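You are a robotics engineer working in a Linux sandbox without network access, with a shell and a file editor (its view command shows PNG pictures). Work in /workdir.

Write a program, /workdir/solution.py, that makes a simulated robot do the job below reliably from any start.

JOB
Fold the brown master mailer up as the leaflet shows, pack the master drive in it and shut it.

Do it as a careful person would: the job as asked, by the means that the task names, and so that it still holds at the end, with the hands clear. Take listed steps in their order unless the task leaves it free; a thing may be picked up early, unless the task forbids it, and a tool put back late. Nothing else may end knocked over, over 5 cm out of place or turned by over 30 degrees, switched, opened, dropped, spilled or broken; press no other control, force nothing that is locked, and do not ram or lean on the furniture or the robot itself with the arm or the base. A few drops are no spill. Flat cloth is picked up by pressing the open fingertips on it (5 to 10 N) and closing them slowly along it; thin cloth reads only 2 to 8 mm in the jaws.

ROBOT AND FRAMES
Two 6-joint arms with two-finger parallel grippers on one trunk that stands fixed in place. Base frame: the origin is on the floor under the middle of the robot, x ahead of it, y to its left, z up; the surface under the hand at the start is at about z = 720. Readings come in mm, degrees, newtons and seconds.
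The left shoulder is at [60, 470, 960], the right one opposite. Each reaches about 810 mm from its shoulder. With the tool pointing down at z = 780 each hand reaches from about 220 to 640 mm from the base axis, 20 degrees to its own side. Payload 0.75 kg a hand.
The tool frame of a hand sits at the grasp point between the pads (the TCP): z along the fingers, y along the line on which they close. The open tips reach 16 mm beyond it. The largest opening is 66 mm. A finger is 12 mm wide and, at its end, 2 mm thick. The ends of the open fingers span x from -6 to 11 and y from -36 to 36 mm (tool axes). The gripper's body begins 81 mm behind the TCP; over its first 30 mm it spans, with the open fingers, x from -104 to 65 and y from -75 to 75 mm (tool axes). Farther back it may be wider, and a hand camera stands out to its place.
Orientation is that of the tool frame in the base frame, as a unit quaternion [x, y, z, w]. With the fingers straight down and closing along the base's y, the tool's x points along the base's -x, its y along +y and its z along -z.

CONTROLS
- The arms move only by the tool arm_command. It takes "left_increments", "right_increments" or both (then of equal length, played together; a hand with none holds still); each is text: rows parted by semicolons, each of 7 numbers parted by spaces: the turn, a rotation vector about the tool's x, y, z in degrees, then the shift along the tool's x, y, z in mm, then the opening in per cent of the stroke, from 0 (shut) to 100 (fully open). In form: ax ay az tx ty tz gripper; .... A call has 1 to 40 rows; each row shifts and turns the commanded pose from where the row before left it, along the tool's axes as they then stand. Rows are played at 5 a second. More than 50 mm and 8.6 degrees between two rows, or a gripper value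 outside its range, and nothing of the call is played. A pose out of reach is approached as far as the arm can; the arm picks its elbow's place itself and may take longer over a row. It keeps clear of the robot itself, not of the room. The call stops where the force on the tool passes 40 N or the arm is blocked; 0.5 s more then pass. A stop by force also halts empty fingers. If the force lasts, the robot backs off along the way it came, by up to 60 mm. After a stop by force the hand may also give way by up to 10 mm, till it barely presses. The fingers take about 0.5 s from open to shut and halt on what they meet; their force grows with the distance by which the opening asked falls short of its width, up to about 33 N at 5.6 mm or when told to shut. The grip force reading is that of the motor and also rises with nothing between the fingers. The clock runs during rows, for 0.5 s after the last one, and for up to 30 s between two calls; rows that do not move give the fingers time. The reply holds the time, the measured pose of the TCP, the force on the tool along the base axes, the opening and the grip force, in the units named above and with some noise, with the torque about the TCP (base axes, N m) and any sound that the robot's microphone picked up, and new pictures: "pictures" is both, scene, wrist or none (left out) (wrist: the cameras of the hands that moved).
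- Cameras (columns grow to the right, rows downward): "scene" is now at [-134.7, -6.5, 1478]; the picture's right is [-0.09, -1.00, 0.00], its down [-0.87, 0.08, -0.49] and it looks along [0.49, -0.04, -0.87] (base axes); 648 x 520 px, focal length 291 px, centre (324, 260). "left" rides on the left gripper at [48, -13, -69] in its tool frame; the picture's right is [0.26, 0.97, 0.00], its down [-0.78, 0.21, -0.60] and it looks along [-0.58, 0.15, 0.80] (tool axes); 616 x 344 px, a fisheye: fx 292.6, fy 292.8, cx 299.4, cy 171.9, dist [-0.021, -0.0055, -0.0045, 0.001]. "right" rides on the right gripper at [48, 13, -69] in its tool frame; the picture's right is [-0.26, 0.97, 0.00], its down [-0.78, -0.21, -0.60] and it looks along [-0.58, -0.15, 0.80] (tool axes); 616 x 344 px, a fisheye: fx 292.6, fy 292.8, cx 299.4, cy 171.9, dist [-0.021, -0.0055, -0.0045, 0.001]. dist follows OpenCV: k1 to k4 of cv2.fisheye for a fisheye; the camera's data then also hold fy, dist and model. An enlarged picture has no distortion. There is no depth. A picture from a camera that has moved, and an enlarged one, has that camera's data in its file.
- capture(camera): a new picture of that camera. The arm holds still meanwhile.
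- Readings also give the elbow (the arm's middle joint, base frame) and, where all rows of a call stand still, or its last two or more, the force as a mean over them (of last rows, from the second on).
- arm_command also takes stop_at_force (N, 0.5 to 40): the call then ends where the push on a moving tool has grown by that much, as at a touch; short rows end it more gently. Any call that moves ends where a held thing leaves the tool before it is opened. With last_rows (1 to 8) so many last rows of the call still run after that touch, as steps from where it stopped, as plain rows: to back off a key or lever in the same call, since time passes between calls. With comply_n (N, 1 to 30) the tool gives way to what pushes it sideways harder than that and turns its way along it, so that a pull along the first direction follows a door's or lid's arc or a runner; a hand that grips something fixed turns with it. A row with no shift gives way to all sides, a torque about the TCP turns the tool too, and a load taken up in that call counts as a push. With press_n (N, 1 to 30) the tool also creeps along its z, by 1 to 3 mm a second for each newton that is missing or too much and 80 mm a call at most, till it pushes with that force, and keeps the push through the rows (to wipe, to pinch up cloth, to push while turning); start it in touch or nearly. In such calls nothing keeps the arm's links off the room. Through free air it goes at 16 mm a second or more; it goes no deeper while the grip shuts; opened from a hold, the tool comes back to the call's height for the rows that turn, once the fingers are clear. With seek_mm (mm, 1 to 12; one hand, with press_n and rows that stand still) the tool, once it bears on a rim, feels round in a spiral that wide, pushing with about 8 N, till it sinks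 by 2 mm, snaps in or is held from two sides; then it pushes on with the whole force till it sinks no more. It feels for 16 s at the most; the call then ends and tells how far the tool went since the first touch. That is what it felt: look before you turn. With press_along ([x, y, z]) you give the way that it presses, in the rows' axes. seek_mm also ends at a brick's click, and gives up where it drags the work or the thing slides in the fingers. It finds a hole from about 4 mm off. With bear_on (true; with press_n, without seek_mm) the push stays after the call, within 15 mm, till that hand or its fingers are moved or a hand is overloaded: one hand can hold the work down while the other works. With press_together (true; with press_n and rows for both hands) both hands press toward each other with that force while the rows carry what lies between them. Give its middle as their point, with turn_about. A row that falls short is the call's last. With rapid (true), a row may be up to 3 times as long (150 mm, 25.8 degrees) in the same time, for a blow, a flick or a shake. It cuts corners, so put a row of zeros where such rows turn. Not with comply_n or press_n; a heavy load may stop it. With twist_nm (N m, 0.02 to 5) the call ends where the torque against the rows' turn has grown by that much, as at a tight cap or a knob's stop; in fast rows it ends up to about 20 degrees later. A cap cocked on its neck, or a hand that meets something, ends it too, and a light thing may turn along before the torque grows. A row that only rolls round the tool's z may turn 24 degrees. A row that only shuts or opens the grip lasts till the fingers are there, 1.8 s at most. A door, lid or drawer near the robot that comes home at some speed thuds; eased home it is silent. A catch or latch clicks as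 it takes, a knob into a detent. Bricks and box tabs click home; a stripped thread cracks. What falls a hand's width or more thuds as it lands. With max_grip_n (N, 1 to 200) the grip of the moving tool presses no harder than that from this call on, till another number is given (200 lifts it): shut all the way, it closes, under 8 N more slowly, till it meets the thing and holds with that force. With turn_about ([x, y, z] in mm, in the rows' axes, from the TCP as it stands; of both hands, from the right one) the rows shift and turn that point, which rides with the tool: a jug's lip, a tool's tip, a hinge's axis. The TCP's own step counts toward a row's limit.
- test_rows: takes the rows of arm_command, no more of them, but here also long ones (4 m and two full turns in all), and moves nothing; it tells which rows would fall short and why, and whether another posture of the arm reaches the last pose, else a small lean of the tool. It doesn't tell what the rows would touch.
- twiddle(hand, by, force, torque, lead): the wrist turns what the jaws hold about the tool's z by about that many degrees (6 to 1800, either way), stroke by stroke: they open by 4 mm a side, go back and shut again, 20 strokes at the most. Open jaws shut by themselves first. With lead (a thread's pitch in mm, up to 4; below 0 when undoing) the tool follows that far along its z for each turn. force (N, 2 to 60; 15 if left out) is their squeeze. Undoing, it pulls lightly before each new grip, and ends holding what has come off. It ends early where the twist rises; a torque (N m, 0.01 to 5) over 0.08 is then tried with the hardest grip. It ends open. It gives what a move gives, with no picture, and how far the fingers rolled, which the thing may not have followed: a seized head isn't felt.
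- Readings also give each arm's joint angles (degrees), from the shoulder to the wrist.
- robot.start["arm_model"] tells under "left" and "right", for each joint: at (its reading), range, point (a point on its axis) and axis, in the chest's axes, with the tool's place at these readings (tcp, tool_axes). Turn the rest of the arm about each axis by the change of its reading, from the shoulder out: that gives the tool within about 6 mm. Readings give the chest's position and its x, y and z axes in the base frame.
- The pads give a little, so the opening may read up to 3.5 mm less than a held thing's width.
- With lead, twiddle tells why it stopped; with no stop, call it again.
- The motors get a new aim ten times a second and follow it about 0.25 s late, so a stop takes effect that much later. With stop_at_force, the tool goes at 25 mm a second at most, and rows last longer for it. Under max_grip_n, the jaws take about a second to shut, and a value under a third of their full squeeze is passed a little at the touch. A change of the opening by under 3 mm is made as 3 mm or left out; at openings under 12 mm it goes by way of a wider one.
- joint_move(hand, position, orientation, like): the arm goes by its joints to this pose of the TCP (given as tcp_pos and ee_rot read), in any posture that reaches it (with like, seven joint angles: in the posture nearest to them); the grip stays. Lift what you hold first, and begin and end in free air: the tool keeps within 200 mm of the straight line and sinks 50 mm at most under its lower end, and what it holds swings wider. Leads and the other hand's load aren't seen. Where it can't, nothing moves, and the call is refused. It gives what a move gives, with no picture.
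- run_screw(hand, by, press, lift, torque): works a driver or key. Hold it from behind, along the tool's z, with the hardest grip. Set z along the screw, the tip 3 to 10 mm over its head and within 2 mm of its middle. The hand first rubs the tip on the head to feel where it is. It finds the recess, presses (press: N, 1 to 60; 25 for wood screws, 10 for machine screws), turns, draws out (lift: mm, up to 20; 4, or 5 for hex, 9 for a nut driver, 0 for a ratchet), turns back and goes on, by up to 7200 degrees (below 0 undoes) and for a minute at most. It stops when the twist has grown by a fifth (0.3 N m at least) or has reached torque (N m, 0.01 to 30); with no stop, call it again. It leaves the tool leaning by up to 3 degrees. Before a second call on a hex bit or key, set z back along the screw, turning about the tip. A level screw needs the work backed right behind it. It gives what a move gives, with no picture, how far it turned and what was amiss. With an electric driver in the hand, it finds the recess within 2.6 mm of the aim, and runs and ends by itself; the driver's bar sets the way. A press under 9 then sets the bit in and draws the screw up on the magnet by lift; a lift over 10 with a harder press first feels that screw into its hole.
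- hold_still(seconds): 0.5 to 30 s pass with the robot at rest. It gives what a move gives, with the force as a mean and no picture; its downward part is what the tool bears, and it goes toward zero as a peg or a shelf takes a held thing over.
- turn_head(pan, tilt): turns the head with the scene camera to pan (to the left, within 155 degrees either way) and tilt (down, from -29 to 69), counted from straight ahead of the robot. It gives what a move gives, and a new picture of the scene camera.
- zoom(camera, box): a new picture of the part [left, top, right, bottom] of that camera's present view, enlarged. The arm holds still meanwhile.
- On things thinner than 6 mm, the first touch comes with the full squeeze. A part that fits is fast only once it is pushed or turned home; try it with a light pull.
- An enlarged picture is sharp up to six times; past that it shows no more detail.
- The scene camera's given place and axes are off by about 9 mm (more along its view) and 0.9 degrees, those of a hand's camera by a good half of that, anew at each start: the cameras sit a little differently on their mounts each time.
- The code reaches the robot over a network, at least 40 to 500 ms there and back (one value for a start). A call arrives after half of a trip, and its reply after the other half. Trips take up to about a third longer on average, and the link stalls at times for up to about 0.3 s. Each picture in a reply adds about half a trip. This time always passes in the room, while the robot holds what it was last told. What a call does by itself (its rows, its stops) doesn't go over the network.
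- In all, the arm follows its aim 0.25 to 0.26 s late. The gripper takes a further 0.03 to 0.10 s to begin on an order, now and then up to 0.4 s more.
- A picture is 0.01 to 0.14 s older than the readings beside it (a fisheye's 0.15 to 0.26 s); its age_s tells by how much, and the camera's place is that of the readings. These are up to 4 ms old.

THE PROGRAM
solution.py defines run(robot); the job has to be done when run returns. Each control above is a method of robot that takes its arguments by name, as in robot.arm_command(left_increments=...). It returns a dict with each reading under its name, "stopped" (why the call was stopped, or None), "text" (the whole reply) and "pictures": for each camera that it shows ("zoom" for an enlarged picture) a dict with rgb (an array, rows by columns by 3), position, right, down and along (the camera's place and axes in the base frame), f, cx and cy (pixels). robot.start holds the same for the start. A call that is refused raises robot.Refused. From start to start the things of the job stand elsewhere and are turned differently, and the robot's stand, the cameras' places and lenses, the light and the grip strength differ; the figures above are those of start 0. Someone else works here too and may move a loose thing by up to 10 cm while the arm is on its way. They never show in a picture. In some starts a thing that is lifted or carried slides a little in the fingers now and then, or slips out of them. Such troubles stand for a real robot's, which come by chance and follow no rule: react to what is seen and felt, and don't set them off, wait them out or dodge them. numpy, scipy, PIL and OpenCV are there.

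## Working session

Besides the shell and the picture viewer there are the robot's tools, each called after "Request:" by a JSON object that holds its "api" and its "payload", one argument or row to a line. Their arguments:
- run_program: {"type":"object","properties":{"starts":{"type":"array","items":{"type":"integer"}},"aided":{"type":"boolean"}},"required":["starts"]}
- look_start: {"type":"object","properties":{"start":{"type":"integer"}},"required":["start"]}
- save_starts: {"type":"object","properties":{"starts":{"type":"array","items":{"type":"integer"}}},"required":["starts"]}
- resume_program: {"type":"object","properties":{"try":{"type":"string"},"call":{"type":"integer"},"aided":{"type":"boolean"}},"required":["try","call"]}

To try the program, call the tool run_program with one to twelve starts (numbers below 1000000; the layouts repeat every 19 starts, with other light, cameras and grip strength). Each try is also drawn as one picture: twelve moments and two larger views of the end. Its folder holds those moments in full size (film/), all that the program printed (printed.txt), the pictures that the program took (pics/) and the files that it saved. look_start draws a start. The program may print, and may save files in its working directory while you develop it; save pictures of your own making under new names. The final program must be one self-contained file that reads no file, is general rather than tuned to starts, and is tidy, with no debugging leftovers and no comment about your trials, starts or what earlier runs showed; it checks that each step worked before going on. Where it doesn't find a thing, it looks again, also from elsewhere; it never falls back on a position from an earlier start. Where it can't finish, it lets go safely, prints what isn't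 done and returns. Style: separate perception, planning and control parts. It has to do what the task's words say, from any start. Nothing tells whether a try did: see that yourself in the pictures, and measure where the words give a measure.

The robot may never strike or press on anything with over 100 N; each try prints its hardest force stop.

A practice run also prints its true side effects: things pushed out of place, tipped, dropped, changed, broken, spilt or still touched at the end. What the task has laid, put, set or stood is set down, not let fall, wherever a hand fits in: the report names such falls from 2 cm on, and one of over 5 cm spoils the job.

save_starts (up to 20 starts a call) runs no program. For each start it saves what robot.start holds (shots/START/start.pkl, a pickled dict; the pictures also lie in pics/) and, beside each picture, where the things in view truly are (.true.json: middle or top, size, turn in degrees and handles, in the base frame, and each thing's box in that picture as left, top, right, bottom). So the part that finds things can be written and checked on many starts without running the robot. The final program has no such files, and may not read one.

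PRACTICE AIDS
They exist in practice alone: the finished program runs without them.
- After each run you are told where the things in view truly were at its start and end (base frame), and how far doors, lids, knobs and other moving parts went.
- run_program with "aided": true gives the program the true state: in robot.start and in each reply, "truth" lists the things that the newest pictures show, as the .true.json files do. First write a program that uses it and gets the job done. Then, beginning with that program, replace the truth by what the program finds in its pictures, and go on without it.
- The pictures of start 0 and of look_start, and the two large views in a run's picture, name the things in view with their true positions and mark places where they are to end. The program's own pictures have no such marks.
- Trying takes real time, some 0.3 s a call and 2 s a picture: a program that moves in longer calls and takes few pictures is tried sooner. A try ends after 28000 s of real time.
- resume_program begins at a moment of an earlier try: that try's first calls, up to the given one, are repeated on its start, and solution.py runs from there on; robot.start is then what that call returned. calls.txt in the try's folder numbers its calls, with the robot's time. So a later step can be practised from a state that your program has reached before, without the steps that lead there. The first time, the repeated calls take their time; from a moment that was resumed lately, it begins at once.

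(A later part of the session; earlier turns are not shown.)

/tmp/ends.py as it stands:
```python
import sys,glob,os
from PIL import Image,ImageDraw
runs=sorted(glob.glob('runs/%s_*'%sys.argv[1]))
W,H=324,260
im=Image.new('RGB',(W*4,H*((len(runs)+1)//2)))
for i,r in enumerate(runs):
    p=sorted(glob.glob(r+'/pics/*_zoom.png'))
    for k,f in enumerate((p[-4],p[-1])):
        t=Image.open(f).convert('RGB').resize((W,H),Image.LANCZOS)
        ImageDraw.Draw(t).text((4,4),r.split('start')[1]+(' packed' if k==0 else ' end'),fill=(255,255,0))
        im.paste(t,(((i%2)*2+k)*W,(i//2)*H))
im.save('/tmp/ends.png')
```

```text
truly, at the end (base frame, mm): brown master mailer middle [351.0, 49.0, 721.0], turned -87.0 degrees; master drive middle [351.0, 42.0, 733.0], turned -88.0 degrees; brown master mailer inside top [355.0, 49.0, 723.0], turned -87.0 degrees; microphone grille middle [270.0, -345.0, 753.0], turned -90.0 degrees; microphone capsule middle [360.0, -345.0, 745.0], turned -90.0 degrees; microphone sleeve middle [450.0, -345.0, 768.0], turned -90.0 degrees; brown master mailer left wall top middle [347.0, 134.0, 775.0], turned to 80.3 degrees (shut 90.0, open 0.0); brown master mailer left outer wall middle [347.0, 137.0, 748.0], turned to 89.6 degrees (shut 90.0, open 0.0); brown master mailer left front ear middle [315.0, 132.0, 747.0], turned to 89.5 degrees (shut 90.0, open 0.0); brown master mailer left inner wall middle [347.0, 130.0, 750.0], turned to 98.8 degrees (shut 90.0, open 0.0); brown master mailer left lid wing middle [348.0, 121.0, 753.0], turned to 102.3 degrees (shut 90.0, open 0.0); brown master mailer left back ear middle [378.0, 135.0, 746.0], turned to 89.5 degrees (shut 90.0, open 0.0); brown master mailer right wall top middle [354.0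, -37.0, 775.0], turned to 84.2 degrees (shut 90.0, open 0.0); brown master mailer right front ear middle [322.0, -38.0, 747.0], turned to 89.5 degrees (shut 90.0, open 0.0); brown master mailer right outer wall middle [355.0, -40.0, 748.0], turned to 89.5 degrees (shut 90.0, open 0.0); valve microphone chassis middle [380.0, -485.0, 796.0], turned -90.0 degrees
truly, parts that move: brown master mailer left back ear turns from 90 (shut) to 0 (open) degrees: 0 at the start, -41.8 to 164.1 on the way, 89.5 at the end; brown master mailer left lid wing turns from 90 (shut) to 0 (open) degrees: 0 at the start, -33.6 to 172 on the way, 102.3 at the end; brown master mailer left wall top turns from 90 (shut) to 0 (open) degrees: 0 at the start, 0 to 99.6 on the way, 80.3 at the end; brown master mailer left outer wall turns from 90 (shut) to 0 (open) degrees: -0 at the start, -0 to 90.6 on the way, 89.6 at the end; brown master mailer left inner wall turns from 90 (shut) to 0 (open) degrees: 0 at the start, 0 to 100 on the way, 98.8 at the end; brown master mailer right inner wall turns from 90 (shut) to 0 (open) degrees: 0 at the start, -4.8 to 96 on the way, 95 at the end; brown master mailer back wall turns from 90 (shut) to 0 (open) degrees: -0 at the start, -0.1 to 92.4 on the way, 91.1 at the end; brown master mailer right wall top turns from 90 (shut) to 0 (open) degrees: 0 at the start, -6.5 to 99.3 on the way, 84.2 at the end
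The mailer is folded, packed and shut.

start 1020: the program ran to its end; ended at 590 s after 237 calls; force stops 0; side effects: none; picture: runs/049_start1020/film.png
truly, at the start (base frame, mm): brown master mailer middle [279.0, 140.0, 721.0], turned -82.0 degrees; master drive middle [510.0, -91.0, 730.0], turned -94.0 degrees; brown master mailer inside top [283.0, 141.0, 723.0], turned -82.0 degrees; brown master mailer right inner wall middle [304.0, -32.0, 721.0], turned to 0.0 degrees (shut 90.0, open 0.0); brown master mailer right wall top middle [300.0, -3.0, 721.0], turned to 0.0 degrees (shut 90.0, open 0.0); brown master mailer right back ear middle [375.0, 43.0, 721.0], turned to 0.0 degrees (shut 90.0, open 0.0); brown master mailer right outer wall middle [295.0, 26.0, 721.0], turned to -0.0 degrees (shut 90.0, open 0.0); brown master mailer right lid wing middle [457.0, 68.0, 721.0], turned to 0.0 degrees (shut 90.0, open 0.0); brown master mailer right front ear middle [214.0, 20.0, 721.0], turned to -0.0 degrees (shut 90.0, open 0.0); brown master mailer left lid wing middle [430.0, 259.0, 721.0], turned to 0.0 degrees (shut 90.0, open 0.0); brown master mailer left back ear middle [345.0, 260.0, 721.0], turned to 0.0 degrees (shut 90.0, open 0.0); brown master mailer back wall middle [361.0, 152.0, 721.0], turned to -0.0 degrees (shut 90.0, open 0.0); brown master mailer lid middle [442.0, 163.0, 721.0], turned to -0.0 degrees (shut 90.0, open 0.0); brown master mailer tuck flap middle [519.0, 174.0, 721.0], turned to -0.0 degrees (shut 90.0, open 0.0); brown master mailer front wall middle [197.0, 129.0, 721.0], turned to 0.0 degrees (shut 90.0, open 0.0); brown master mailer left outer wall middle [263.0, 254.0, 721.0], turned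 to -0.0 degrees (shut 90.0, open 0.0)
truly, at the end (base frame, mm): brown master mailer middle [360.0, 48.0, 721.0], turned -84.0 degrees; master drive middle [364.0, 45.0, 733.0], turned -86.0 degrees; brown master mailer inside top [363.0, 49.0, 723.0], turned -84.0 degrees; microphone grille middle [270.0, -345.0, 753.0], turned -90.0 degrees; microphone capsule middle [360.0, -345.0, 745.0], turned -90.0 degrees; microphone sleeve middle [450.0, -345.0, 768.0], turned -90.0 degrees; brown master mailer left wall top middle [351.0, 133.0, 775.0], turned to 79.1 degrees (shut 90.0, open 0.0); brown master mailer left outer wall middle [351.0, 136.0, 748.0], turned to 89.6 degrees (shut 90.0, open 0.0); brown master mailer left front ear middle [319.0, 130.0, 747.0], turned to 89.5 degrees (shut 90.0, open 0.0); brown master mailer left inner wall middle [351.0, 129.0, 750.0], turned to 100.0 degrees (shut 90.0, open 0.0); brown master mailer left lid wing middle [352.0, 122.0, 753.0], turned to 98.7 degrees (shut 90.0, open 0.0); brown master mailer left back ear middle [382.0, 136.0, 746.0], turned to 89.5 degrees (shut 90.0, open 0.0); brown master mailer right wall top middle [368.0, -36.0, 775.0], turned to 83.4 degrees (shut 90.0, open 0.0); brown master mailer right front ear middle [336.0, -40.0, 747.0], turned to 89.5 degrees (shut 90.0, open 0.0); brown master mailer right outer wall middle [368.0, -40.0, 748.0], turned to 89.5 degrees (shut 90.0, open 0.0); valve microphone chassis middle [380.0, -485.0, 796.0], turned -90.0 degrees
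truly, parts that move: brown master mailer right inner wall turns from 90 (shut) to 0 (open) degrees: 0 at the start, -5.3 to 97.4 on the way, 95.8 at the end; brown master mailer right wall top turns from 90 (shut) to 0 (open) degrees: 0 at the start, -7.3 to 98.3 on the way, 83.4 at the end; brown master mailer right back ear turns from 90 (shut) to 0 (open) degrees: 0 at the start, -19.7 to 162.3 on the way, 89.5 at the end; brown master mailer right outer wall turns from 90 (shut) to 0 (open) degrees: -0 at the start, -0 to 90.6 on the way, 89.5 at the end; brown master mailer right lid wing turns from 90 (shut) to 0 (open) degrees: 0 at the start, 0 to 172 on the way, 99.9 at the end; brown master mailer right front ear turns from 90 (shut) to 0 (open) degrees: -0 at the start, -25.6 to 172 on the way, 89.5 at the end; brown master mailer left lid wing turns from 90 (shut) to 0 (open) degrees: 0 at the start, -35.2 to 172 on the way, 98.7 at the end; brown master mailer left back ear turns from 90 (shut) to 0 (open) degrees: 0 at the start, -42.2 to 165.7 on the way, 89.5 at the end
The mailer is folded, packed and shut.

start 1021: the program ran to its end; ended at 589 s after 240 calls; force stops 0; side effects: none; picture: runs/049_start1021/film.png
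truly, at the start (base frame, mm): brown master mailer middle [320.0, -19.0, 721.0], turned -83.0 degrees; master drive middle [306.0, -287.0, 730.0], turned -85.0 degrees; brown master mailer inside top [324.0, -19.0, 723.0], turned -83.0 degrees; brown master mailer back wall middle [403.0, -9.0, 721.0], turned to -0.0 degrees (shut 90.0, open 0.0); microphone sleeve middle [450.0, -445.0, 768.0], turned -90.0 degrees; brown master mailer left outer wall middle [307.0, 95.0, 721.0], turned to -0.0 degrees (shut 90.0, open 0.0); brown master mailer left back ear middle [388.0, 99.0, 721.0], turned to 0.0 degrees (shut 90.0, open 0.0); brown master mailer left wall top middle [303.0, 125.0, 721.0], turned to 0.0 degrees (shut 90.0, open 0.0); brown master mailer front wall middle [238.0, -29.0, 721.0], turned to 0.0 degrees (shut 90.0, open 0.0); brown master mailer left front ear middle [226.0, 80.0, 721.0], turned to -0.0 degrees (shut 90.0, open 0.0); brown master mailer left inner wall middle [300.0, 154.0, 721.0], turned to 0.0 degrees (shut 90.0, open 0.0); brown master mailer lid middle [483.0, 0.0, 721.0], turned to -0.0 degrees (shut 90.0, open 0.0); brown master mailer left lid wing middle [473.0, 96.0, 721.0], turned to 0.0 degrees (shut 90.0, open 0.0); brown master mailer right back ear middle [414.0, -118.0, 721.0], turned to 0.0 degrees (shut 90.0, open 0.0); brown master mailer right outer wall middle [333.0, -133.0, 721.0], turned to -0.0 degrees (shut 90.0, open 0.0); microphone capsule middle [360.0, -445.0, 745.0], turned -90.0 degrees
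truly, at the end (base frame, mm): brown master mailer middle [353.0, 47.0, 721.0], turned -84.0 degrees; master drive middle [357.0, 44.0, 733.0], turned -84.0 degrees; brown master mailer inside top [357.0, 48.0, 723.0], turned -84.0 degrees; microphone grille middle [270.0, -445.0, 753.0], turned -90.0 degrees; brown master mailer left wall top middle [345.0, 132.0, 775.0], turned to 79.5 degrees (shut 90.0, open 0.0); brown master mailer left outer wall middle [345.0, 135.0, 748.0], turned to 89.6 degrees (shut 90.0, open 0.0); brown master mailer left front ear middle [313.0, 129.0, 747.0], turned to 89.5 degrees (shut 90.0, open 0.0); brown master mailer left inner wall middle [345.0, 128.0, 750.0], turned to 99.6 degrees (shut 90.0, open 0.0); microphone capsule middle [360.0, -445.0, 745.0], turned -90.0 degrees; brown master mailer left lid wing middle [346.0, 121.0, 753.0], turned to 98.5 degrees (shut 90.0, open 0.0); brown master mailer left back ear middle [376.0, 135.0, 746.0], turned to 89.5 degrees (shut 90.0, open 0.0); microphone sleeve middle [450.0, -445.0, 768.0], turned -90.0 degrees; brown master mailer right wall top middle [362.0, -37.0, 775.0], turned to 80.4 degrees (shut 90.0, open 0.0); brown master mailer right front ear middle [330.0, -40.0, 747.0], turned to 89.5 degrees (shut 90.0, open 0.0); brown master mailer right outer wall middle [362.0, -41.0, 748.0], turned to 89.5 degrees (shut 90.0, open 0.0); brown master mailer right inner wall middle [361.0, -34.0, 750.0], turned to 98.7 degrees (shut 90.0, open 0.0)
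truly, parts that move: brown master mailer back wall turns from 90 (shut) to 0 (open) degrees: -0 at the start, -0.1 to 92.4 on the way, 91.3 at the end; brown master mailer left outer wall turns from 90 (shut) to 0 (open) degrees: -0 at the start, -0.1 to 90.5 on the way, 89.6 at the end; brown master mailer left back ear turns from 90 (shut) to 0 (open) degrees: 0 at the start, -44.1 to 166 on the way, 89.5 at the end; brown master mailer left wall top turns from 90 (shut) to 0 (open) degrees: 0 at the start, 0 to 98.8 on the way, 79.5 at the end; brown master mailer front wall turns from 90 (shut) to 0 (open) degrees: 0 at the start, 0 to 148.3 on the way, 89.2 at the end; brown master mailer left front ear turns from 90 (shut) to 0 (open) degrees: -0 at the start, -27.8 to 157.7 on the way, 89.5 at the end; brown master mailer left inner wall turns from 90 (shut) to 0 (open) degrees: 0 at the start, 0 to 108 on the way, 99.6 at the end; brown master mailer lid turns from 90 (shut) to 0 (open) degrees: -0 at the start, -77.2 to 91.1 on the way, 91.1 at the end
The mailer is folded, packed and shut.

start 1022: the program ran to its end; ended at 705 s after 243 calls; force stops 0; side effects: none; picture: runs/049_start1022/film.png
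truly, at the start (base frame, mm): brown master mailer middle [290.0, 245.0, 721.0], turned -53.0 degrees; master drive middle [440.0, 25.0, 730.0], turned 52.0 degrees; brown master mailer inside top [293.0, 247.0, 723.0], turned -53.0 degrees; brown master mailer left back ear middle [290.0, 381.0, 721.0], turned to 0.0 degrees (shut 90.0, open 0.0); brown master mailer left lid wing middle [366.0, 421.0, 721.0], turned to 0.0 degrees (shut 90.0, open 0.0); brown master mailer back wall middle [357.0, 294.0, 721.0], turned to -0.0 degrees (shut 90.0, open 0.0); brown master mailer left outer wall middle [222.0, 337.0, 721.0], turned to -0.0 degrees (shut 90.0, open 0.0); brown master mailer lid middle [422.0, 343.0, 721.0], turned to -0.0 degrees (shut 90.0, open 0.0); brown master mailer left wall top middle [204.0, 361.0, 721.0], turned to 0.0 degrees (shut 90.0, open 0.0); brown master mailer left inner wall middle [186.0, 384.0, 721.0], turned to 0.0 degrees (shut 90.0, open 0.0); brown master mailer tuck flap middle [484.0, 389.0, 721.0], turned to -0.0 degrees (shut 90.0, open 0.0); brown master mailer right front ear middle [290.0, 108.0, 721.0], turned to -0.0 degrees (shut 90.0, open 0.0); brown master mailer left front ear middle [159.0, 284.0, 721.0], turned to -0.0 degrees (shut 90.0, open 0.0); brown master mailer right lid wing middle [481.0, 266.0, 721.0], turned to 0.0 degrees (shut 90.0, open 0.0); brown master mailer right back ear middle [421.0, 206.0, 721.0], turned to 0.0 degrees (shut 90.0, open 0.0); brown master mailer front wall middle [224.0, 195.0, 721.0], turned to 0.0 degrees (shut 90.0, open 0.0)
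truly, at the end (base frame, mm): brown master mailer middle [357.0, 61.0, 721.0], turned -87.0 degrees; master drive middle [360.0, 52.0, 733.0], turned -87.0 degrees; brown master mailer inside top [361.0, 61.0, 723.0], turned -87.0 degrees; microphone sleeve middle [400.0, -245.0, 768.0], turned -90.0 degrees; microphone grille middle [220.0, -245.0, 753.0], turned -90.0 degrees; microphone capsule middle [310.0, -245.0, 745.0], turned -90.0 degrees; valve microphone chassis middle [330.0, -385.0, 796.0], turned -90.0 degrees; brown master mailer left wall top middle [353.0, 146.0, 775.0], turned to 80.4 degrees (shut 90.0, open 0.0); brown master mailer left outer wall middle [352.0, 149.0, 748.0], turned to 89.5 degrees (shut 90.0, open 0.0); brown master mailer left front ear middle [321.0, 144.0, 747.0], turned to 89.5 degrees (shut 90.0, open 0.0); brown master mailer left inner wall middle [353.0, 142.0, 750.0], turned to 98.7 degrees (shut 90.0, open 0.0); brown master mailer left lid wing middle [353.0, 134.0, 753.0], turned to 99.5 degrees (shut 90.0, open 0.0); brown master mailer left back ear middle [384.0, 147.0, 746.0], turned to 89.5 degrees (shut 90.0, open 0.0); brown master mailer right wall top middle [362.0, -24.0, 775.0], turned to 81.2 degrees (shut 90.0, open 0.0); brown master mailer right front ear middle [330.0, -26.0, 747.0], turned to 89.5 degrees (shut 90.0, open 0.0); brown master mailer right outer wall middle [363.0, -28.0, 748.0], turned to 89.5 degrees (shut 90.0, open 0.0)
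truly, parts that move: brown master mailer left back ear turns from 90 (shut) to 0 (open) degrees: 0 at the start, -35.9 to 163.3 on the way, 89.5 at the end; brown master mailer left lid wing turns from 90 (shut) to 0 (open) degrees: 0 at the start, -32.2 to 172 on the way, 99.5 at the end; brown master mailer back wall turns from 90 (shut) to 0 (open) degrees: -0 at the start, -0.1 to 92.4 on the way, 91.2 at the end; brown master mailer left outer wall turns from 90 (shut) to 0 (open) degrees: -0 at the start, -0.1 to 90.5 on the way, 89.5 at the end; brown master mailer lid turns from 90 (shut) to 0 (open) degrees: -0 at the start, -76 to 91.2 on the way, 91.2 at the end; brown master mailer left wall top turns from 90 (shut) to 0 (open) degrees: 0 at the start, 0 to 99 on the way, 80.4 at the end; brown master mailer left inner wall turns from 90 (shut) to 0 (open) degrees: 0 at the start, 0 to 100 on the way, 98.7 at the end; brown master mailer tuck flap turns from 90 (shut) to 0 (open) degrees: -0 at the start, -0 to 117.5 on the way, 88.3 at the end
The mailer is folded, packed and shut.

start 1023: the program ran to its end; ended at 603 s after 245 calls; force stops 0; side effects: none; picture: runs/049_start1023/film.png
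truly, at the start (base frame, mm): brown master mailer middle [307.0, 159.0, 721.0], turned -63.0 degrees; master drive middle [294.0, -136.0, 730.0], turned -26.0 degrees; brown master mailer inside top [311.0, 161.0, 723.0], turned -63.0 degrees; brown master mailer left lid wing middle [411.0, 321.0, 721.0], turned to 0.0 degrees (shut 90.0, open 0.0); brown master mailer left back ear middle [330.0, 294.0, 721.0], turned to 0.0 degrees (shut 90.0, open 0.0); brown master mailer lid middle [453.0, 234.0, 721.0], turned to -0.0 degrees (shut 90.0, open 0.0); brown master mailer back wall middle [381.0, 197.0, 721.0], turned to -0.0 degrees (shut 90.0, open 0.0); brown master mailer tuck flap middle [523.0, 270.0, 721.0], turned to -0.0 degrees (shut 90.0, open 0.0); brown master mailer left outer wall middle [255.0, 262.0, 721.0], turned to -0.0 degrees (shut 90.0, open 0.0); brown master mailer left wall top middle [241.0, 288.0, 721.0], turned to 0.0 degrees (shut 90.0, open 0.0); brown master mailer left inner wall middle [228.0, 314.0, 721.0], turned to 0.0 degrees (shut 90.0, open 0.0); brown master mailer right inner wall middle [387.0, 4.0, 721.0], turned to 0.0 degrees (shut 90.0, open 0.0); brown master mailer right wall top middle [373.0, 30.0, 721.0], turned to 0.0 degrees (shut 90.0, open 0.0); brown master mailer right front ear middle [285.0, 24.0, 721.0], turned to -0.0 degrees (shut 90.0, open 0.0); brown master mailer right outer wall middle [360.0, 57.0, 721.0], turned to -0.0 degrees (shut 90.0, open 0.0); brown master mailer right lid wing middle [498.0, 149.0, 721.0], turned to 0.0 degrees (shut 90.0, open 0.0)
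truly, at the end (base frame, mm): brown master mailer middle [356.0, 51.0, 721.0], turned -84.0 degrees; brown master mailer inside top [360.0, 51.0, 723.0], turned -84.0 degrees; microphone sleeve middle [400.0, -295.0, 768.0], turned -90.0 degrees; microphone grille middle [220.0, -295.0, 753.0], turned -90.0 degrees; microphone capsule middle [310.0, -295.0, 745.0], turned -90.0 degrees; brown master mailer left wall top middle [347.0, 136.0, 775.0], turned to 79.7 degrees (shut 90.0, open 0.0); valve microphone chassis middle [330.0, -435.0, 796.0], turned -90.0 degrees; brown master mailer left outer wall middle [347.0, 139.0, 748.0], turned to 89.6 degrees (shut 90.0, open 0.0); brown master mailer left front ear middle [315.0, 132.0, 747.0], turned to 89.5 degrees (shut 90.0, open 0.0); brown master mailer left inner wall middle [348.0, 132.0, 750.0], turned to 99.4 degrees (shut 90.0, open 0.0); brown master mailer left lid wing middle [348.0, 123.0, 753.0], turned to 102.2 degrees (shut 90.0, open 0.0); brown master mailer left back ear middle [378.0, 138.0, 746.0], turned to 89.5 degrees (shut 90.0, open 0.0); brown master mailer right wall top middle [364.0, -34.0, 775.0], turned to 81.6 degrees (shut 90.0, open 0.0); brown master mailer right front ear middle [332.0, -37.0, 747.0], turned to 89.5 degrees (shut 90.0, open 0.0); brown master mailer right outer wall middle [364.0, -37.0, 748.0], turned to 89.5 degrees (shut 90.0, open 0.0); brown master mailer right inner wall middle [364.0, -30.0, 749.0], turned to 97.5 degrees (shut 90.0, open 0.0)
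truly, parts that move: brown master mailer left lid wing turns from 90 (shut) to 0 (open) degrees: 0 at the start, -32.2 to 172 on the way, 102.2 at the end; brown master mailer left back ear turns from 90 (shut) to 0 (open) degrees: 0 at the start, -40 to 163 on the way, 89.5 at the end; brown master mailer lid turns from 90 (shut) to 0 (open) degrees: -0 at the start, -73.7 to 91.1 on the way, 91.1 at the end; brown master mailer back wall turns from 90 (shut) to 0 (open) degrees: -0 at the start, -0.1 to 92.3 on the way, 91.3 at the end; brown master mailer tuck flap turns from 90 (shut) to 0 (open) degrees: -0 at the start, -0 to 117.1 on the way, 88.5 at the end; brown master mailer left outer wall turns from 90 (shut) to 0 (open) degrees: -0 at the start, -0.1 to 90.5 on the way, 89.6 at the end; brown master mailer left wall top turns from 90 (shut) to 0 (open) degrees: 0 at the start, 0 to 99 on the way, 79.7 at the end; brown master mailer left inner wall turns from 90 (shut) to 0 (open) degrees: 0 at the start, 0 to 100.4 on the way, 99.4 at the end
The mailer is folded, packed and shut.

start 1024: the program ran to its end; ended at 594 s after 243 calls; force stops 0; side effects: none; picture: runs/049_start1024/film.png
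truly, at the start (base frame, mm): brown master mailer middle [249.0, 205.0, 721.0], turned -124.0 degrees; master drive middle [384.0, -76.0, 730.0], turned -141.0 degrees; brown master mailer inside top [252.0, 203.0, 723.0], turned -124.0 degrees; brown master mailer right back ear middle [256.0, 68.0, 721.0], turned to 0.0 degrees (shut 90.0, open 0.0); brown master mailer right lid wing middle [333.0, 33.0, 721.0], turned to 0.0 degrees (shut 90.0, open 0.0); brown master mailer left wall top middle [329.0, 325.0, 721.0], turned to 0.0 degrees (shut 90.0, open 0.0); brown master mailer left inner wall middle [346.0, 350.0, 721.0], turned to 0.0 degrees (shut 90.0, open 0.0); brown master mailer left outer wall middle [313.0, 301.0, 721.0], turned to -0.0 degrees (shut 90.0, open 0.0); brown master mailer left front ear middle [242.0, 342.0, 721.0], turned to -0.0 degrees (shut 90.0, open 0.0); brown master mailer right outer wall middle [185.0, 109.0, 721.0], turned to -0.0 degrees (shut 90.0, open 0.0); brown master mailer right wall top middle [168.0, 85.0, 721.0], turned to 0.0 degrees (shut 90.0, open 0.0); brown master mailer left back ear middle [378.0, 251.0, 721.0], turned to 0.0 degrees (shut 90.0, open 0.0); brown master mailer lid middle [386.0, 114.0, 721.0], turned to -0.0 degrees (shut 90.0, open 0.0); brown master mailer back wall middle [318.0, 159.0, 721.0], turned to -0.0 degrees (shut 90.0, open 0.0); brown master mailer right inner wall middle [152.0, 60.0, 721.0], turned to 0.0 degrees (shut 90.0, open 0.0); brown master mailer tuck flap middle [450.0, 70.0, 721.0], turned to -0.0 degrees (shut 90.0, open 0.0)
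truly, at the end (base frame, mm): brown master mailer middle [343.0, 45.0, 721.0], turned -88.0 degrees; master drive middle [340.0, 45.0, 733.0], turned -88.0 degrees; brown master mailer inside top [347.0, 45.0, 723.0], turned -88.0 degrees; microphone sleeve middle [400.0, -295.0, 768.0], turned -90.0 degrees; microphone grille middle [220.0, -295.0, 753.0], turned -90.0 degrees; microphone capsule middle [310.0, -295.0, 745.0], turned -90.0 degrees; brown master mailer left wall top middle [340.0, 130.0, 775.0], turned to 79.1 degrees (shut 90.0, open 0.0); valve microphone chassis middle [330.0, -435.0, 796.0], turned -90.0 degrees; brown master mailer left outer wall middle [340.0, 134.0, 748.0], turned to 89.6 degrees (shut 90.0, open 0.0); brown master mailer left front ear middle [308.0, 129.0, 747.0], turned to 89.5 degrees (shut 90.0, open 0.0); brown master mailer left inner wall middle [340.0, 127.0, 750.0], turned to 99.9 degrees (shut 90.0, open 0.0); brown master mailer right wall top middle [346.0, -40.0, 775.0], turned to 80.8 degrees (shut 90.0, open 0.0); brown master mailer left lid wing middle [340.0, 119.0, 753.0], turned to 99.0 degrees (shut 90.0, open 0.0); brown master mailer left back ear middle [371.0, 131.0, 746.0], turned to 89.5 degrees (shut 90.0, open 0.0); brown master mailer right front ear middle [314.0, -41.0, 747.0], turned to 89.5 degrees (shut 90.0, open 0.0); brown master mailer right outer wall middle [347.0, -43.0, 748.0], turned to 89.5 degrees (shut 90.0, open 0.0)
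truly, parts that move: brown master mailer right back ear turns from 90 (shut) to 0 (open) degrees: 0 at the start, -19.5 to 159.2 on the way, 89.5 at the end; brown master mailer right lid wing turns from 90 (shut) to 0 (open) degrees: 0 at the start, -0.3 to 172 on the way, 98.6 at the end; brown master mailer left wall top turns from 90 (shut) to 0 (open) degrees: 0 at the start, 0 to 99.5 on the way, 79.1 at the end; brown master mailer left inner wall turns from 90 (shut) to 0 (open) degrees: 0 at the start, 0 to 111.2 on the way, 99.9 at the end; brown master mailer left outer wall turns from 90 (shut) to 0 (open) degrees: -0 at the start, -0 to 90.5 on the way, 89.6 at the end; brown master mailer left front ear turns from 90 (shut) to 0 (open) degrees: -0 at the start, -16.4 to 166 on the way, 89.5 at the end; brown master mailer right outer wall turns from 90 (shut) to 0 (open) degrees: -0 at the start, -0 to 90.6 on the way, 89.5 at the end; brown master mailer right wall top turns from 90 (shut) to 0 (open) degrees: 0 at the start, -9.6 to 98.7 on the way, 80.8 at the end
The mailer is folded, packed and shut.

start 1025: the program ran to its end; ended at 651 s after 245 calls; force stops 0; side effects: none; picture: runs/049_start1025/film.png
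truly, at the start (base frame, mm): brown master mailer middle [339.0, 217.0, 721.0], turned -109.0 degrees; master drive middle [331.0, -109.0, 730.0], turned -55.0 degrees; brown master mailer inside top [343.0, 215.0, 723.0], turned -109.0 degrees; brown master mailer right inner wall middle [284.0, 51.0, 721.0], turned to 0.0 degrees (shut 90.0, open 0.0); brown master mailer right back ear middle [382.0, 87.0, 721.0], turned to 0.0 degrees (shut 90.0, open 0.0); brown master mailer right wall top middle [293.0, 79.0, 721.0], turned to 0.0 degrees (shut 90.0, open 0.0); brown master mailer right outer wall middle [303.0, 107.0, 721.0], turned to -0.0 degrees (shut 90.0, open 0.0); brown master mailer right lid wing middle [466.0, 73.0, 721.0], turned to 0.0 degrees (shut 90.0, open 0.0); brown master mailer left front ear middle [297.0, 346.0, 721.0], turned to -0.0 degrees (shut 90.0, open 0.0); brown master mailer right front ear middle [227.0, 139.0, 721.0], turned to -0.0 degrees (shut 90.0, open 0.0); microphone grille middle [270.0, -245.0, 753.0], turned -90.0 degrees; microphone sleeve middle [450.0, -245.0, 768.0], turned -90.0 degrees; microphone capsule middle [360.0, -245.0, 745.0], turned -90.0 degrees; brown master mailer left outer wall middle [376.0, 326.0, 721.0], turned to -0.0 degrees (shut 90.0, open 0.0); brown master mailer back wall middle [418.0, 190.0, 721.0], turned to -0.0 degrees (shut 90.0, open 0.0); brown master mailer left wall top middle [385.0, 354.0, 721.0], turned to 0.0 degrees (shut 90.0, open 0.0)
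truly, at the end (base frame, mm): brown master mailer middle [344.0, 51.0, 721.0], turned -89.0 degrees; master drive middle [341.0, 50.0, 733.0], turned -88.0 degrees; brown master mailer inside top [348.0, 51.0, 723.0], turned -89.0 degrees; microphone grille middle [270.0, -245.0, 753.0], turned -90.0 degrees; microphone capsule middle [360.0, -245.0, 745.0], turned -90.0 degrees; microphone sleeve middle [450.0, -245.0, 768.0], turned -90.0 degrees; valve microphone chassis middle [380.0, -385.0, 796.0], turned -90.0 degrees; brown master mailer left wall top middle [341.0, 136.0, 775.0], turned to 80.4 degrees (shut 90.0, open 0.0); brown master mailer left outer wall middle [341.0, 140.0, 748.0], turned to 89.5 degrees (shut 90.0, open 0.0); brown master mailer left front ear middle [309.0, 135.0, 747.0], turned to 89.5 degrees (shut 90.0, open 0.0); brown master mailer left inner wall middle [341.0, 132.0, 750.0], turned to 98.7 degrees (shut 90.0, open 0.0); brown master mailer left lid wing middle [342.0, 125.0, 753.0], turned to 98.7 degrees (shut 90.0, open 0.0); brown master mailer right wall top middle [346.0, -34.0, 775.0], turned to 81.6 degrees (shut 90.0, open 0.0); brown master mailer left back ear middle [373.0, 137.0, 746.0], turned to 89.5 degrees (shut 90.0, open 0.0); brown master mailer right outer wall middle [346.0, -37.0, 748.0], turned to 89.5 degrees (shut 90.0, open 0.0); brown master mailer right front ear middle [314.0, -35.0, 747.0], turned to 89.5 degrees (shut 90.0, open 0.0)
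truly, parts that move: brown master mailer right inner wall turns from 90 (shut) to 0 (open) degrees: 0 at the start, -5.7 to 99.5 on the way, 97.6 at the end; brown master mailer right back ear turns from 90 (shut) to 0 (open) degrees: 0 at the start, -19.5 to 161.5 on the way, 89.5 at the end; brown master mailer right wall top turns from 90 (shut) to 0 (open) degrees: 0 at the start, -7.8 to 99.1 on the way, 81.6 at the end; brown master mailer right outer wall turns from 90 (shut) to 0 (open) degrees: -0 at the start, -0.1 to 90.6 on the way, 89.5 at the end; brown master mailer right lid wing turns from 90 (shut) to 0 (open) degrees: 0 at the start, 0 to 172 on the way, 98.7 at the end; brown master mailer left front ear turns from 90 (shut) to 0 (open) degrees: -0 at the start, -24.7 to 161.7 on the way, 89.5 at the end; brown master mailer right front ear turns from 90 (shut) to 0 (open) degrees: -0 at the start, -24.7 to 172 on the way, 89.5 at the end; brown master mailer left outer wall turns from 90 (shut) to 0 (open) degrees: -0 at the start, -0 to 90.5 on the way, 89.5 at the end
The mailer is folded, packed and shut.
```

```bash
cd /workdir; grep -n -B14 -A10 "does not stay in" runs/047_start123/out.txt | cut -c1-260
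```

```text
107-118 254 steady |l -182 -27 131 e 1 0 1 F 0 0 -2 o0 |r 96 -66 113 e -1 0 1 F 0 0 2 o40 
108-   see 119 sh 0.90 d(7.9 1.5 0.1) 
109-120 258 steady (371 114 -90) F=90 |r 50 -51 30 e 1 -3 -4 F 2 -2 -8 o2 
110-   see 121 sh 0.93 d(6.6 1.7 -0.2) 
111-   edge lfe 6.0 -5.6
112-122 261 ears |l -107 -90 32 e -2 -3 2 F 1 0 -2 o0 
113-123 266 ears (373 112 -91) lfe=165 |l -51 -38 30 e -7 5 -0 F 4 -2 -2 o0 
114-124 269 ears lfe=86 |l -156 -4 84 e -1 -2 -1 F 0 1 3 o0 
115-   see 125 sh 0.95 d(6.8 1.9 -0.0) B 81/79 lfe 85/86
116-   edge lfe 84.0 86.3
117-126 271 ears |l -106 101 30 e -1 0 0 F 0 2 -2 o0 
118-127 276 ears (376 107 -95 t1) F=92 B=102 lid=-8 lbe=26 lo=-4 lt=2 |l -82 61 33 e -30 24 3 F 11 0 -4 o0 
119-128 280 ears (364 116 -89) F=91 B=87 lbe=9 lo=-2 |l -150 16 83 e 0 0 -2 F 0 0 3 o0 
120-   see 129 sh 0.93 d(6.5 1.7 -0.3) B 87/87 lbe 9/9
121:## folding the left ears in: the back ear does not stay in
122-130 281 draw_back |l -150 16 84 e -1 0 -1 F 0 1 3 o0 
123-131 283 draw_back (365 115 -89) |l -188 16 117 e 0 -1 0 F 0 -1 2 o0 
124-132 284 rise |l -188 15 151 e 0 -1 1 F -2 1 3 o0 
125-133 286 withdraw |l -205 -51 242 e 0 1 2 F 0 0 2 o66 
126-134 288 draw_back (366 115 -89) F=85 |r 50 -46 30 e 0 -3 -4 F 2 0 -1 o26 
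127-135 290 draw_back |r 70 -43 81 e -1 0 2 F 4 -3 2 o26 
128-136 292 rise |r 233 -47 151 e -1 0 1 F 2 -2 1 o26 
129-137 296 withdraw |r 375 -62 241 e 1 0 1 F 2 -3 1 o66 
130-   see 138 sh 0.89 d(7.2 1.6 -0.2) 
131-139 300 steady |l -183 -28 131 e 0 0 1 F 0 0 -2 o0 |r 96 -66 113 e 0 0 1 F -3 2 -1 o40 
```

```bash
cd /workdir; python3 /tmp/ends.py 049; for s in 047_start123 048_start1009; do echo $s; sed -n 100,140p runs/$s/calls.txt | cut -c1-60 | tr '\n' ';'; echo; ls runs/$s/pics/*.png | sed 's/.*\///' | tr '\n' ' '; echo; done; sed -n 88,106p runs/047_start123/out.txt | cut -c1-220; sed -n 131,150p runs/047_start123/out.txt | cut -c1-220
```

```text
047_start123
100 205.7 s hold_still;101 208.5 s arm_command;102 210.3 s arm_command;103 213.5 s arm_command;104 215.1 s arm_command;105 215.2 s zoom;106 219.7 s arm_command;107 219.8 s zoom;108 221.2 s arm_command;109 223.8 s arm_command;110 223.9 s zoom;111 227.0 s arm_command;112 231.6 s arm_command;113 240.2 s hold_still;114 243.8 s arm_command;115 246.2 s arm_command;116 247.8 s arm_command;117 247.9 s zoom;118 254.0 s arm_command;119 254.1 s zoom;120 258.5 s arm_command;121 258.7 s zoom;122 260.7 s arm_command;123 265.9 s arm_command;124 268.9 s arm_command;125 269.0 s zoom;126 271.1 s arm_command;127 276.5 s arm_command;128 279.5 s arm_command;129 279.6 s zoom;130 281.0 s arm_command;131 282.6 s arm_command;132 283.6 s arm_command;133 286.3 s arm_command;134 288.3 s arm_command;135 289.9 s arm_command;136 292.1 s arm_command;137 295.7 s arm_command;138 295.8 s zoom;139 300.4 s arm_command;140 300.5 s zoom;
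000_left.png 000_right.png 000_scene.png 004_scene.png 005_zoom.png 006_zoom.png 009_zoom.png 011_zoom.png 014_zoom.png 016_zoom.png 019_zoom.png 022_zoom.png 024_zoom.png 026_zoom.png 029_zoom.png 030_zoom.png 031_zoom.png 032_zoom.png 033_zoom.png 034_zoom.png 036_zoom.png 037_zoom.png 038_zoom.png 042_zoom.png 051_zoom.png 052_zoom.png 053_zoom.png 055_zoom.png 063_zoom.png 066_zoom.png 073_zoom.png 076_zoom.png 081_zoom.png 083_zoom.png 087_zoom.png 095_zoom.png 102_zoom.png 109_zoom.png 111_zoom.png 121_zoom.png 132_zoom.png 134_zoom.png 137_zoom.png 146_zoom.png 149_zoom.png 151_zoom.png 156_zoom.png 160_zoom.png 170_zoom.png 173_zoom.png 175_zoom.png 179_zoom.png 183_zoom.png 185_zoom.png 190_zoom.png 194_zoom.png 199_zoom.png 212_zoom.png 216_zoom.png 218_zoom.png 229_zoom.png 235_zoom.png 242_zoom.png 245_zoom.png 247_zoom.png 250_zoom.png 256_zoom.png 263_zoom.png 270_zoom.png 274_zoom.png 275_zoom.png 276_zoom.png 277_zoom.png 280_zoom.png 287_zoom.png 288_zoom.png 291_zoom.png 295_zoom.png 306_zoom.png 
048_start1009
100 215.5 s arm_command;101 224.4 s hold_still;102 232.3 s arm_command;103 235.1 s arm_command;104 235.5 s zoom;105 237.2 s arm_command;106 240.1 s arm_command;107 245.2 s arm_command;108 248.1 s hold_still;109 251.4 s arm_command;110 253.5 s arm_command;111 257.0 s arm_command;112 258.9 s arm_command;113 259.3 s zoom;114 264.2 s arm_command;115 264.6 s zoom;116 266.4 s arm_command;117 269.4 s arm_command;118 269.7 s zoom;119 273.2 s arm_command;120 278.1 s arm_command;121 287.0 s hold_still;122 290.9 s arm_command;123 293.6 s arm_command;124 295.5 s arm_command;125 295.9 s zoom;126 303.0 s arm_command;127 303.4 s zoom;128 307.7 s arm_command;129 308.1 s zoom;130 310.6 s arm_command;131 316.1 s arm_command;132 319.4 s arm_command;133 319.8 s zoom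;134 322.4 s arm_command;135 328.2 s arm_command;136 331.5 s arm_command;137 331.9 s zoom;138 333.7 s arm_command;139 335.6 s arm_command;140 336.9 s arm_command;
000_left.png 000_right.png 000_scene.png 004_scene.png 005_zoom.png 006_zoom.png 009_zoom.png 011_zoom.png 014_zoom.png 017_zoom.png 019_zoom.png 022_zoom.png 024_zoom.png 026_zoom.png 030_zoom.png 031_zoom.png 033_zoom.png 034_zoom.png 035_zoom.png 036_zoom.png 037_zoom.png 038_zoom.png 039_zoom.png 043_zoom.png 053_zoom.png 054_zoom.png 055_zoom.png 058_zoom.png 065_zoom.png 068_zoom.png 075_zoom.png 078_zoom.png 085_zoom.png 088_zoom.png 092_zoom.png 095_zoom.png 099_zoom.png 106_zoom.png 112_zoom.png 119_zoom.png 121_zoom.png 130_zoom.png 141_zoom.png 143_zoom.png 147_zoom.png 155_zoom.png 158_zoom.png 160_zoom.png 165_zoom.png 169_zoom.png 179_zoom.png 182_zoom.png 184_zoom.png 188_zoom.png 192_zoom.png 194_zoom.png 199_zoom.png 203_zoom.png 207_zoom.png 221_zoom.png 224_zoom.png 227_zoom.png 238_zoom.png 244_zoom.png 250_zoom.png 254_zoom.png 256_zoom.png 259_zoom.png 265_zoom.png 271_zoom.png 279_zoom.png 282_zoom.png 283_zoom.png 284_zoom.png 285_zoom.png 288_zoom.png 296_zoom.png 297_zoom.png 299_zoom.png 303_zoom.png 314_zoom.png 
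100 206 hold 
101 208 crease_front (369 110 -90 t24) F=24 B=80 ro=3 rt=-1 |l -86 43 126 e -4 0 -1 F 1 2 -2 o2 
102 210 crease_front (369 110 -91 t23) |l -131 40 142 e -1 0 -1 F 0 -2 3 o40 
103 214 crease_front (378 110 -91) ro=1 ri=-1 |r 70 -73 16 e 1 -2 -1 F 3 -1 3 o0 
104 215 crease_front |r 143 -56 69 e 1 2 -1 F 4 -1 2 o0 
   see 105 sh 0.92 d(7.0 1.6 -0.2) F 19/22
106 220 front_wall |l -95 -50 130 e -2 -2 0 F -2 -2 2 o66 |r 142 -20 69 e 0 0 -1 F -3 3 -1 o0 
   see 107 sh 0.88 d(8.1 1.8 -0.1) 
108 221 hold |r 118 8 21 e 0 -2 -0 F -3 3 -1 o0 
109 224 hold (379 111 -91) rt=0 |r 119 9 2 e 0 -1 -2 F -3 2 -23 o0 
   see 110 sh 0.86 d(7.3 2.1 -0.4) 
111 227 front_wall |l 72 -120 4 e 1 -2 -1 F 1 1 -1 o66 
112 232 front_wall (380 111 -91) F=140 lfe=-4 rfe=-6 |l 75 -23 29 e 3 1 6 F 3 6 -15 o47 
113 240 hold F=144 lfe=-18 rfe=-18 
114 244 front_wall (379 111 -91) F=85 lfe=-6 rfe=-6 |l 73 -74 101 e 2 -1 2 F 0 0 2 o66 
115 246 unhold (380 111 -91) |r 119 8 23 e 0 -1 -1 F 4 -4 3 o0 
116 248 front_wall |l -100 -75 131 e -1 -3 2 F -3 -2 1 o66 
   see 117 sh 0.92 d(7.3 1.6 -0.4) F 100/85 lfe -9/-6 rfe -10/-6
   edge F 84.0 85.2
139 300 steady |l -183 -28 131 e 0 0 1 F 0 0 -2 o0 |r 96 -66 113 e 0 0 1 F -3 2 -1 o40 
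   see 140 sh 0.95 d(7.1 1.1 -0.0) 
141 304 steady (360 116 -88) F=90 B=85 |r 49 -51 32 e 2 -1 -2 F -2 -1 -9 o2 
   see 142 sh 0.94 d(6.9 1.2 -0.0) 
   edge lfe 84.0 86.2
143 307 ears lo=0 |l -105 100 31 e 0 0 1 F 1 2 -2 o0 
144 312 ears B=71 lbe=155 |l -45 45 32 e -2 2 2 F 1 2 -2 o0 
145 315 ears lbe=80 |l -153 -1 85 e 0 -3 -0 F 0 1 3 o0 
   see 146 sh 0.96 d(7.2 1.3 0.0) B 73/71 lbe 81/80
147 319 let_go F=85 |r 97 -60 112 e -1 0 -0 F 4 -3 1 o36 
148 325 steady |l -81 -66 114 e 1 0 2 F 1 -1 2 o41 |r 197 -30 130 e -1 -2 0 F 3 -3 1 o0 
   see 149 sh 0.93 d(7.9 1.2 -0.0) 
150 329 steady (359 117 -88) F=88 |l -34 -55 33 e -1 -1 -1 F -1 -1 -4 o2 
   see 151 sh 0.91 d(8.3 1.0 0.0) 
   edge rfe 3.0 -5.6
152 331 ears |r 121 -91 30 e 0 -3 -0 F -2 1 -2 o0 
153 336 ears (359 116 -88) rfe=172 |r 61 -40 29 e 2 -1 -1 F -3 -1 -1 o0 
154 339 ears (358 116 -88) rfe=91 |r 169 5 86 e 1 1 1 F 2 -3 2 o0 
   see 155 sh 0.93 d(8.4 1.2 0.0) B 73/71 rfe 85/91
   edge rfe 99.0 91.2
```

View /tmp/ends.png

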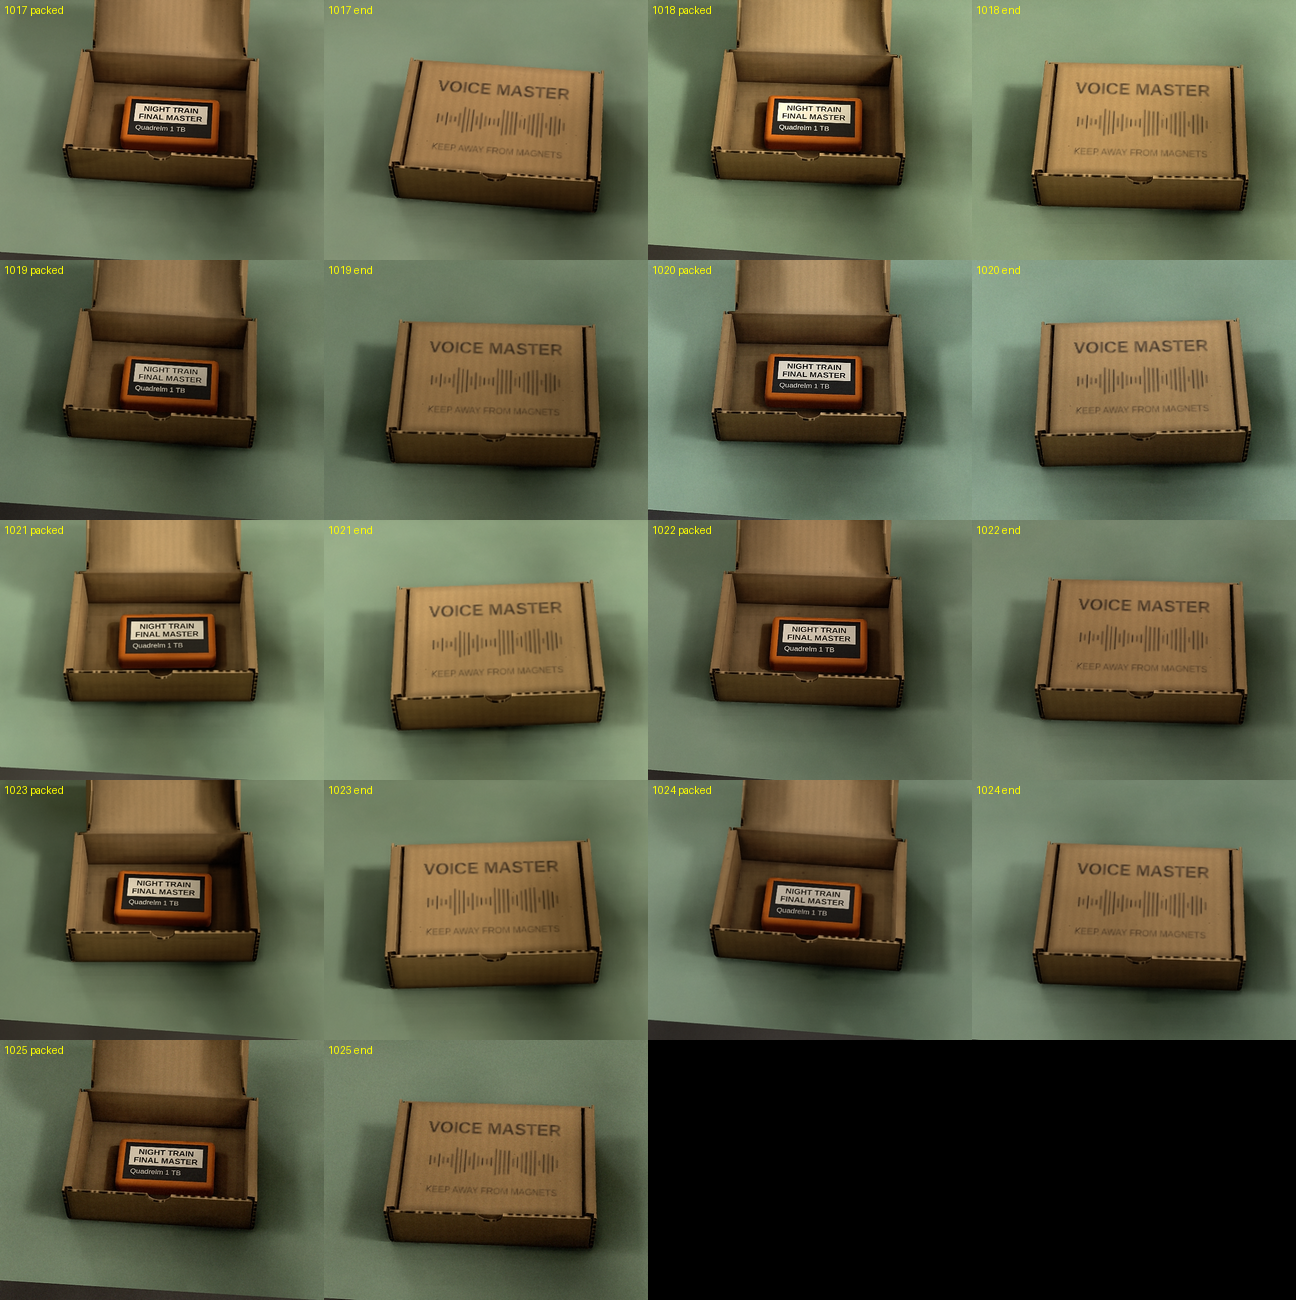

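```bash
cd /workdir; cat runs/0[34]*/printed.txt | grep -E "^[a-z ]+: " | grep -v "^##" | cut -c1-130 | sed -E 's/[-0-9.]+/N/g' | sort | uniq -c | sort -rn | head -30; echo; grep -l -i -E "slipped|left the tool" runs/*/printed.txt runs/*/out.txt 2>/dev/null | tr '\n' ' '; echo; grep -c nudge_drive runs/047_*/out.txt; grep -h "##" runs/047_start101/out.txt | head -20 | cut -c1-200; cmp solution.py runs/049_start1025/solution.py && echo same
```

```text
      9 laying the blank out: the right hand cannot reach [N  N N]
      8 rolling the right side wall in: the tabs have not clicked into their slots
      8 laying the blank out: the drive has moved
      5 rolling the right side wall in: the mailer is not clearly seen
      3 shutting the lid: the right hand cannot reach [N N N]
      3 rolling the left side wall in: the mailer is not clearly seen
      3 raising the back wall: the mailer is not clearly seen
      3 laying the blank out: there is no free place for the drive
      3 laying the blank out: the fingers missed the drive
      3 laying the blank out: the drive is out of reach
      3 laying the blank out: the drive is not in sight
      3 folding the left ears in: the back ear does not stay in
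      3 drawing back: the right hand cannot reach [N  N N]
      2 rolling the right side wall in: a move was stopped (stopped in row N (right hand): the force on the tool passed its limit at N N 
      2 raising the back wall: the blank does not follow the fingers
      2 raising the back wall: a move was stopped (out of reach)
      2 packing the drive: the drive has moved
      2 folding the right wing: a move was stopped (stopped in row N (right hand): the held thing left the tool; the commanded pose is now
      1 rolling the right side wall in: a move was stopped (out of reach)
      1 raising the back wall: a move was stopped (stopped in row N (right hand): the force on the tool passed its limit at N N (the read
      1 raising the back wall: a move was stopped (stopped in row N (right hand): the force on the tool passed its limit at N N (the rea
      1 packing the drive: the fingers missed the drive
      1 laying the blank out: the drive is still in the way
      1 laying the blank out: the blank does not follow the fingers
      1 laying the blank out: a move was stopped (stopped in row N (right hand): the force on the tool passed its limit at N N (the readi
      1 folding the tuck flap: the tuck flap does not stay folded
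      1 folding the tuck flap: the right hand cannot reach [N  N N]
      1 folding the tuck flap: the right hand cannot reach [N   N N]
      1 folding the right wing: the wing does not stay folded
      1 folding the right wing: a move was stopped (stopped in row N (right hand): the held thing left the tool; the commanded pose is no

runs/042_start74/printed.txt runs/045_start102/printed.txt runs/045_start113/printed.txt runs/042_start74/out.txt runs/045_start102/out.txt runs/045_start113/out.txt runs/047_start113/out.txt 
runs/047_start101/out.txt:0
runs/047_start110/out.txt:0
runs/047_start113/out.txt:0
runs/047_start117/out.txt:0
runs/047_start118/out.txt:0
runs/047_start123/out.txt:0
runs/047_start131/out.txt:0
runs/047_start87/out.txt:0
## The mailer is folded, packed and shut.
same
```

```bash
cd /workdir; python3 - <<'E'
from PIL import Image
fs=['runs/048_start1009/pics/%s_zoom.png'%n for n in ('160','165','169','184','188')]
im=Image.new('RGB',(1296,694))
for i,f in enumerate(fs):
    im.paste(Image.open(f).convert('RGB').resize((432,347),Image.LANCZOS),((i%3)*432,(i//3)*347))
im.save('/tmp/ear.png')
E
```

```text
(no output)
```

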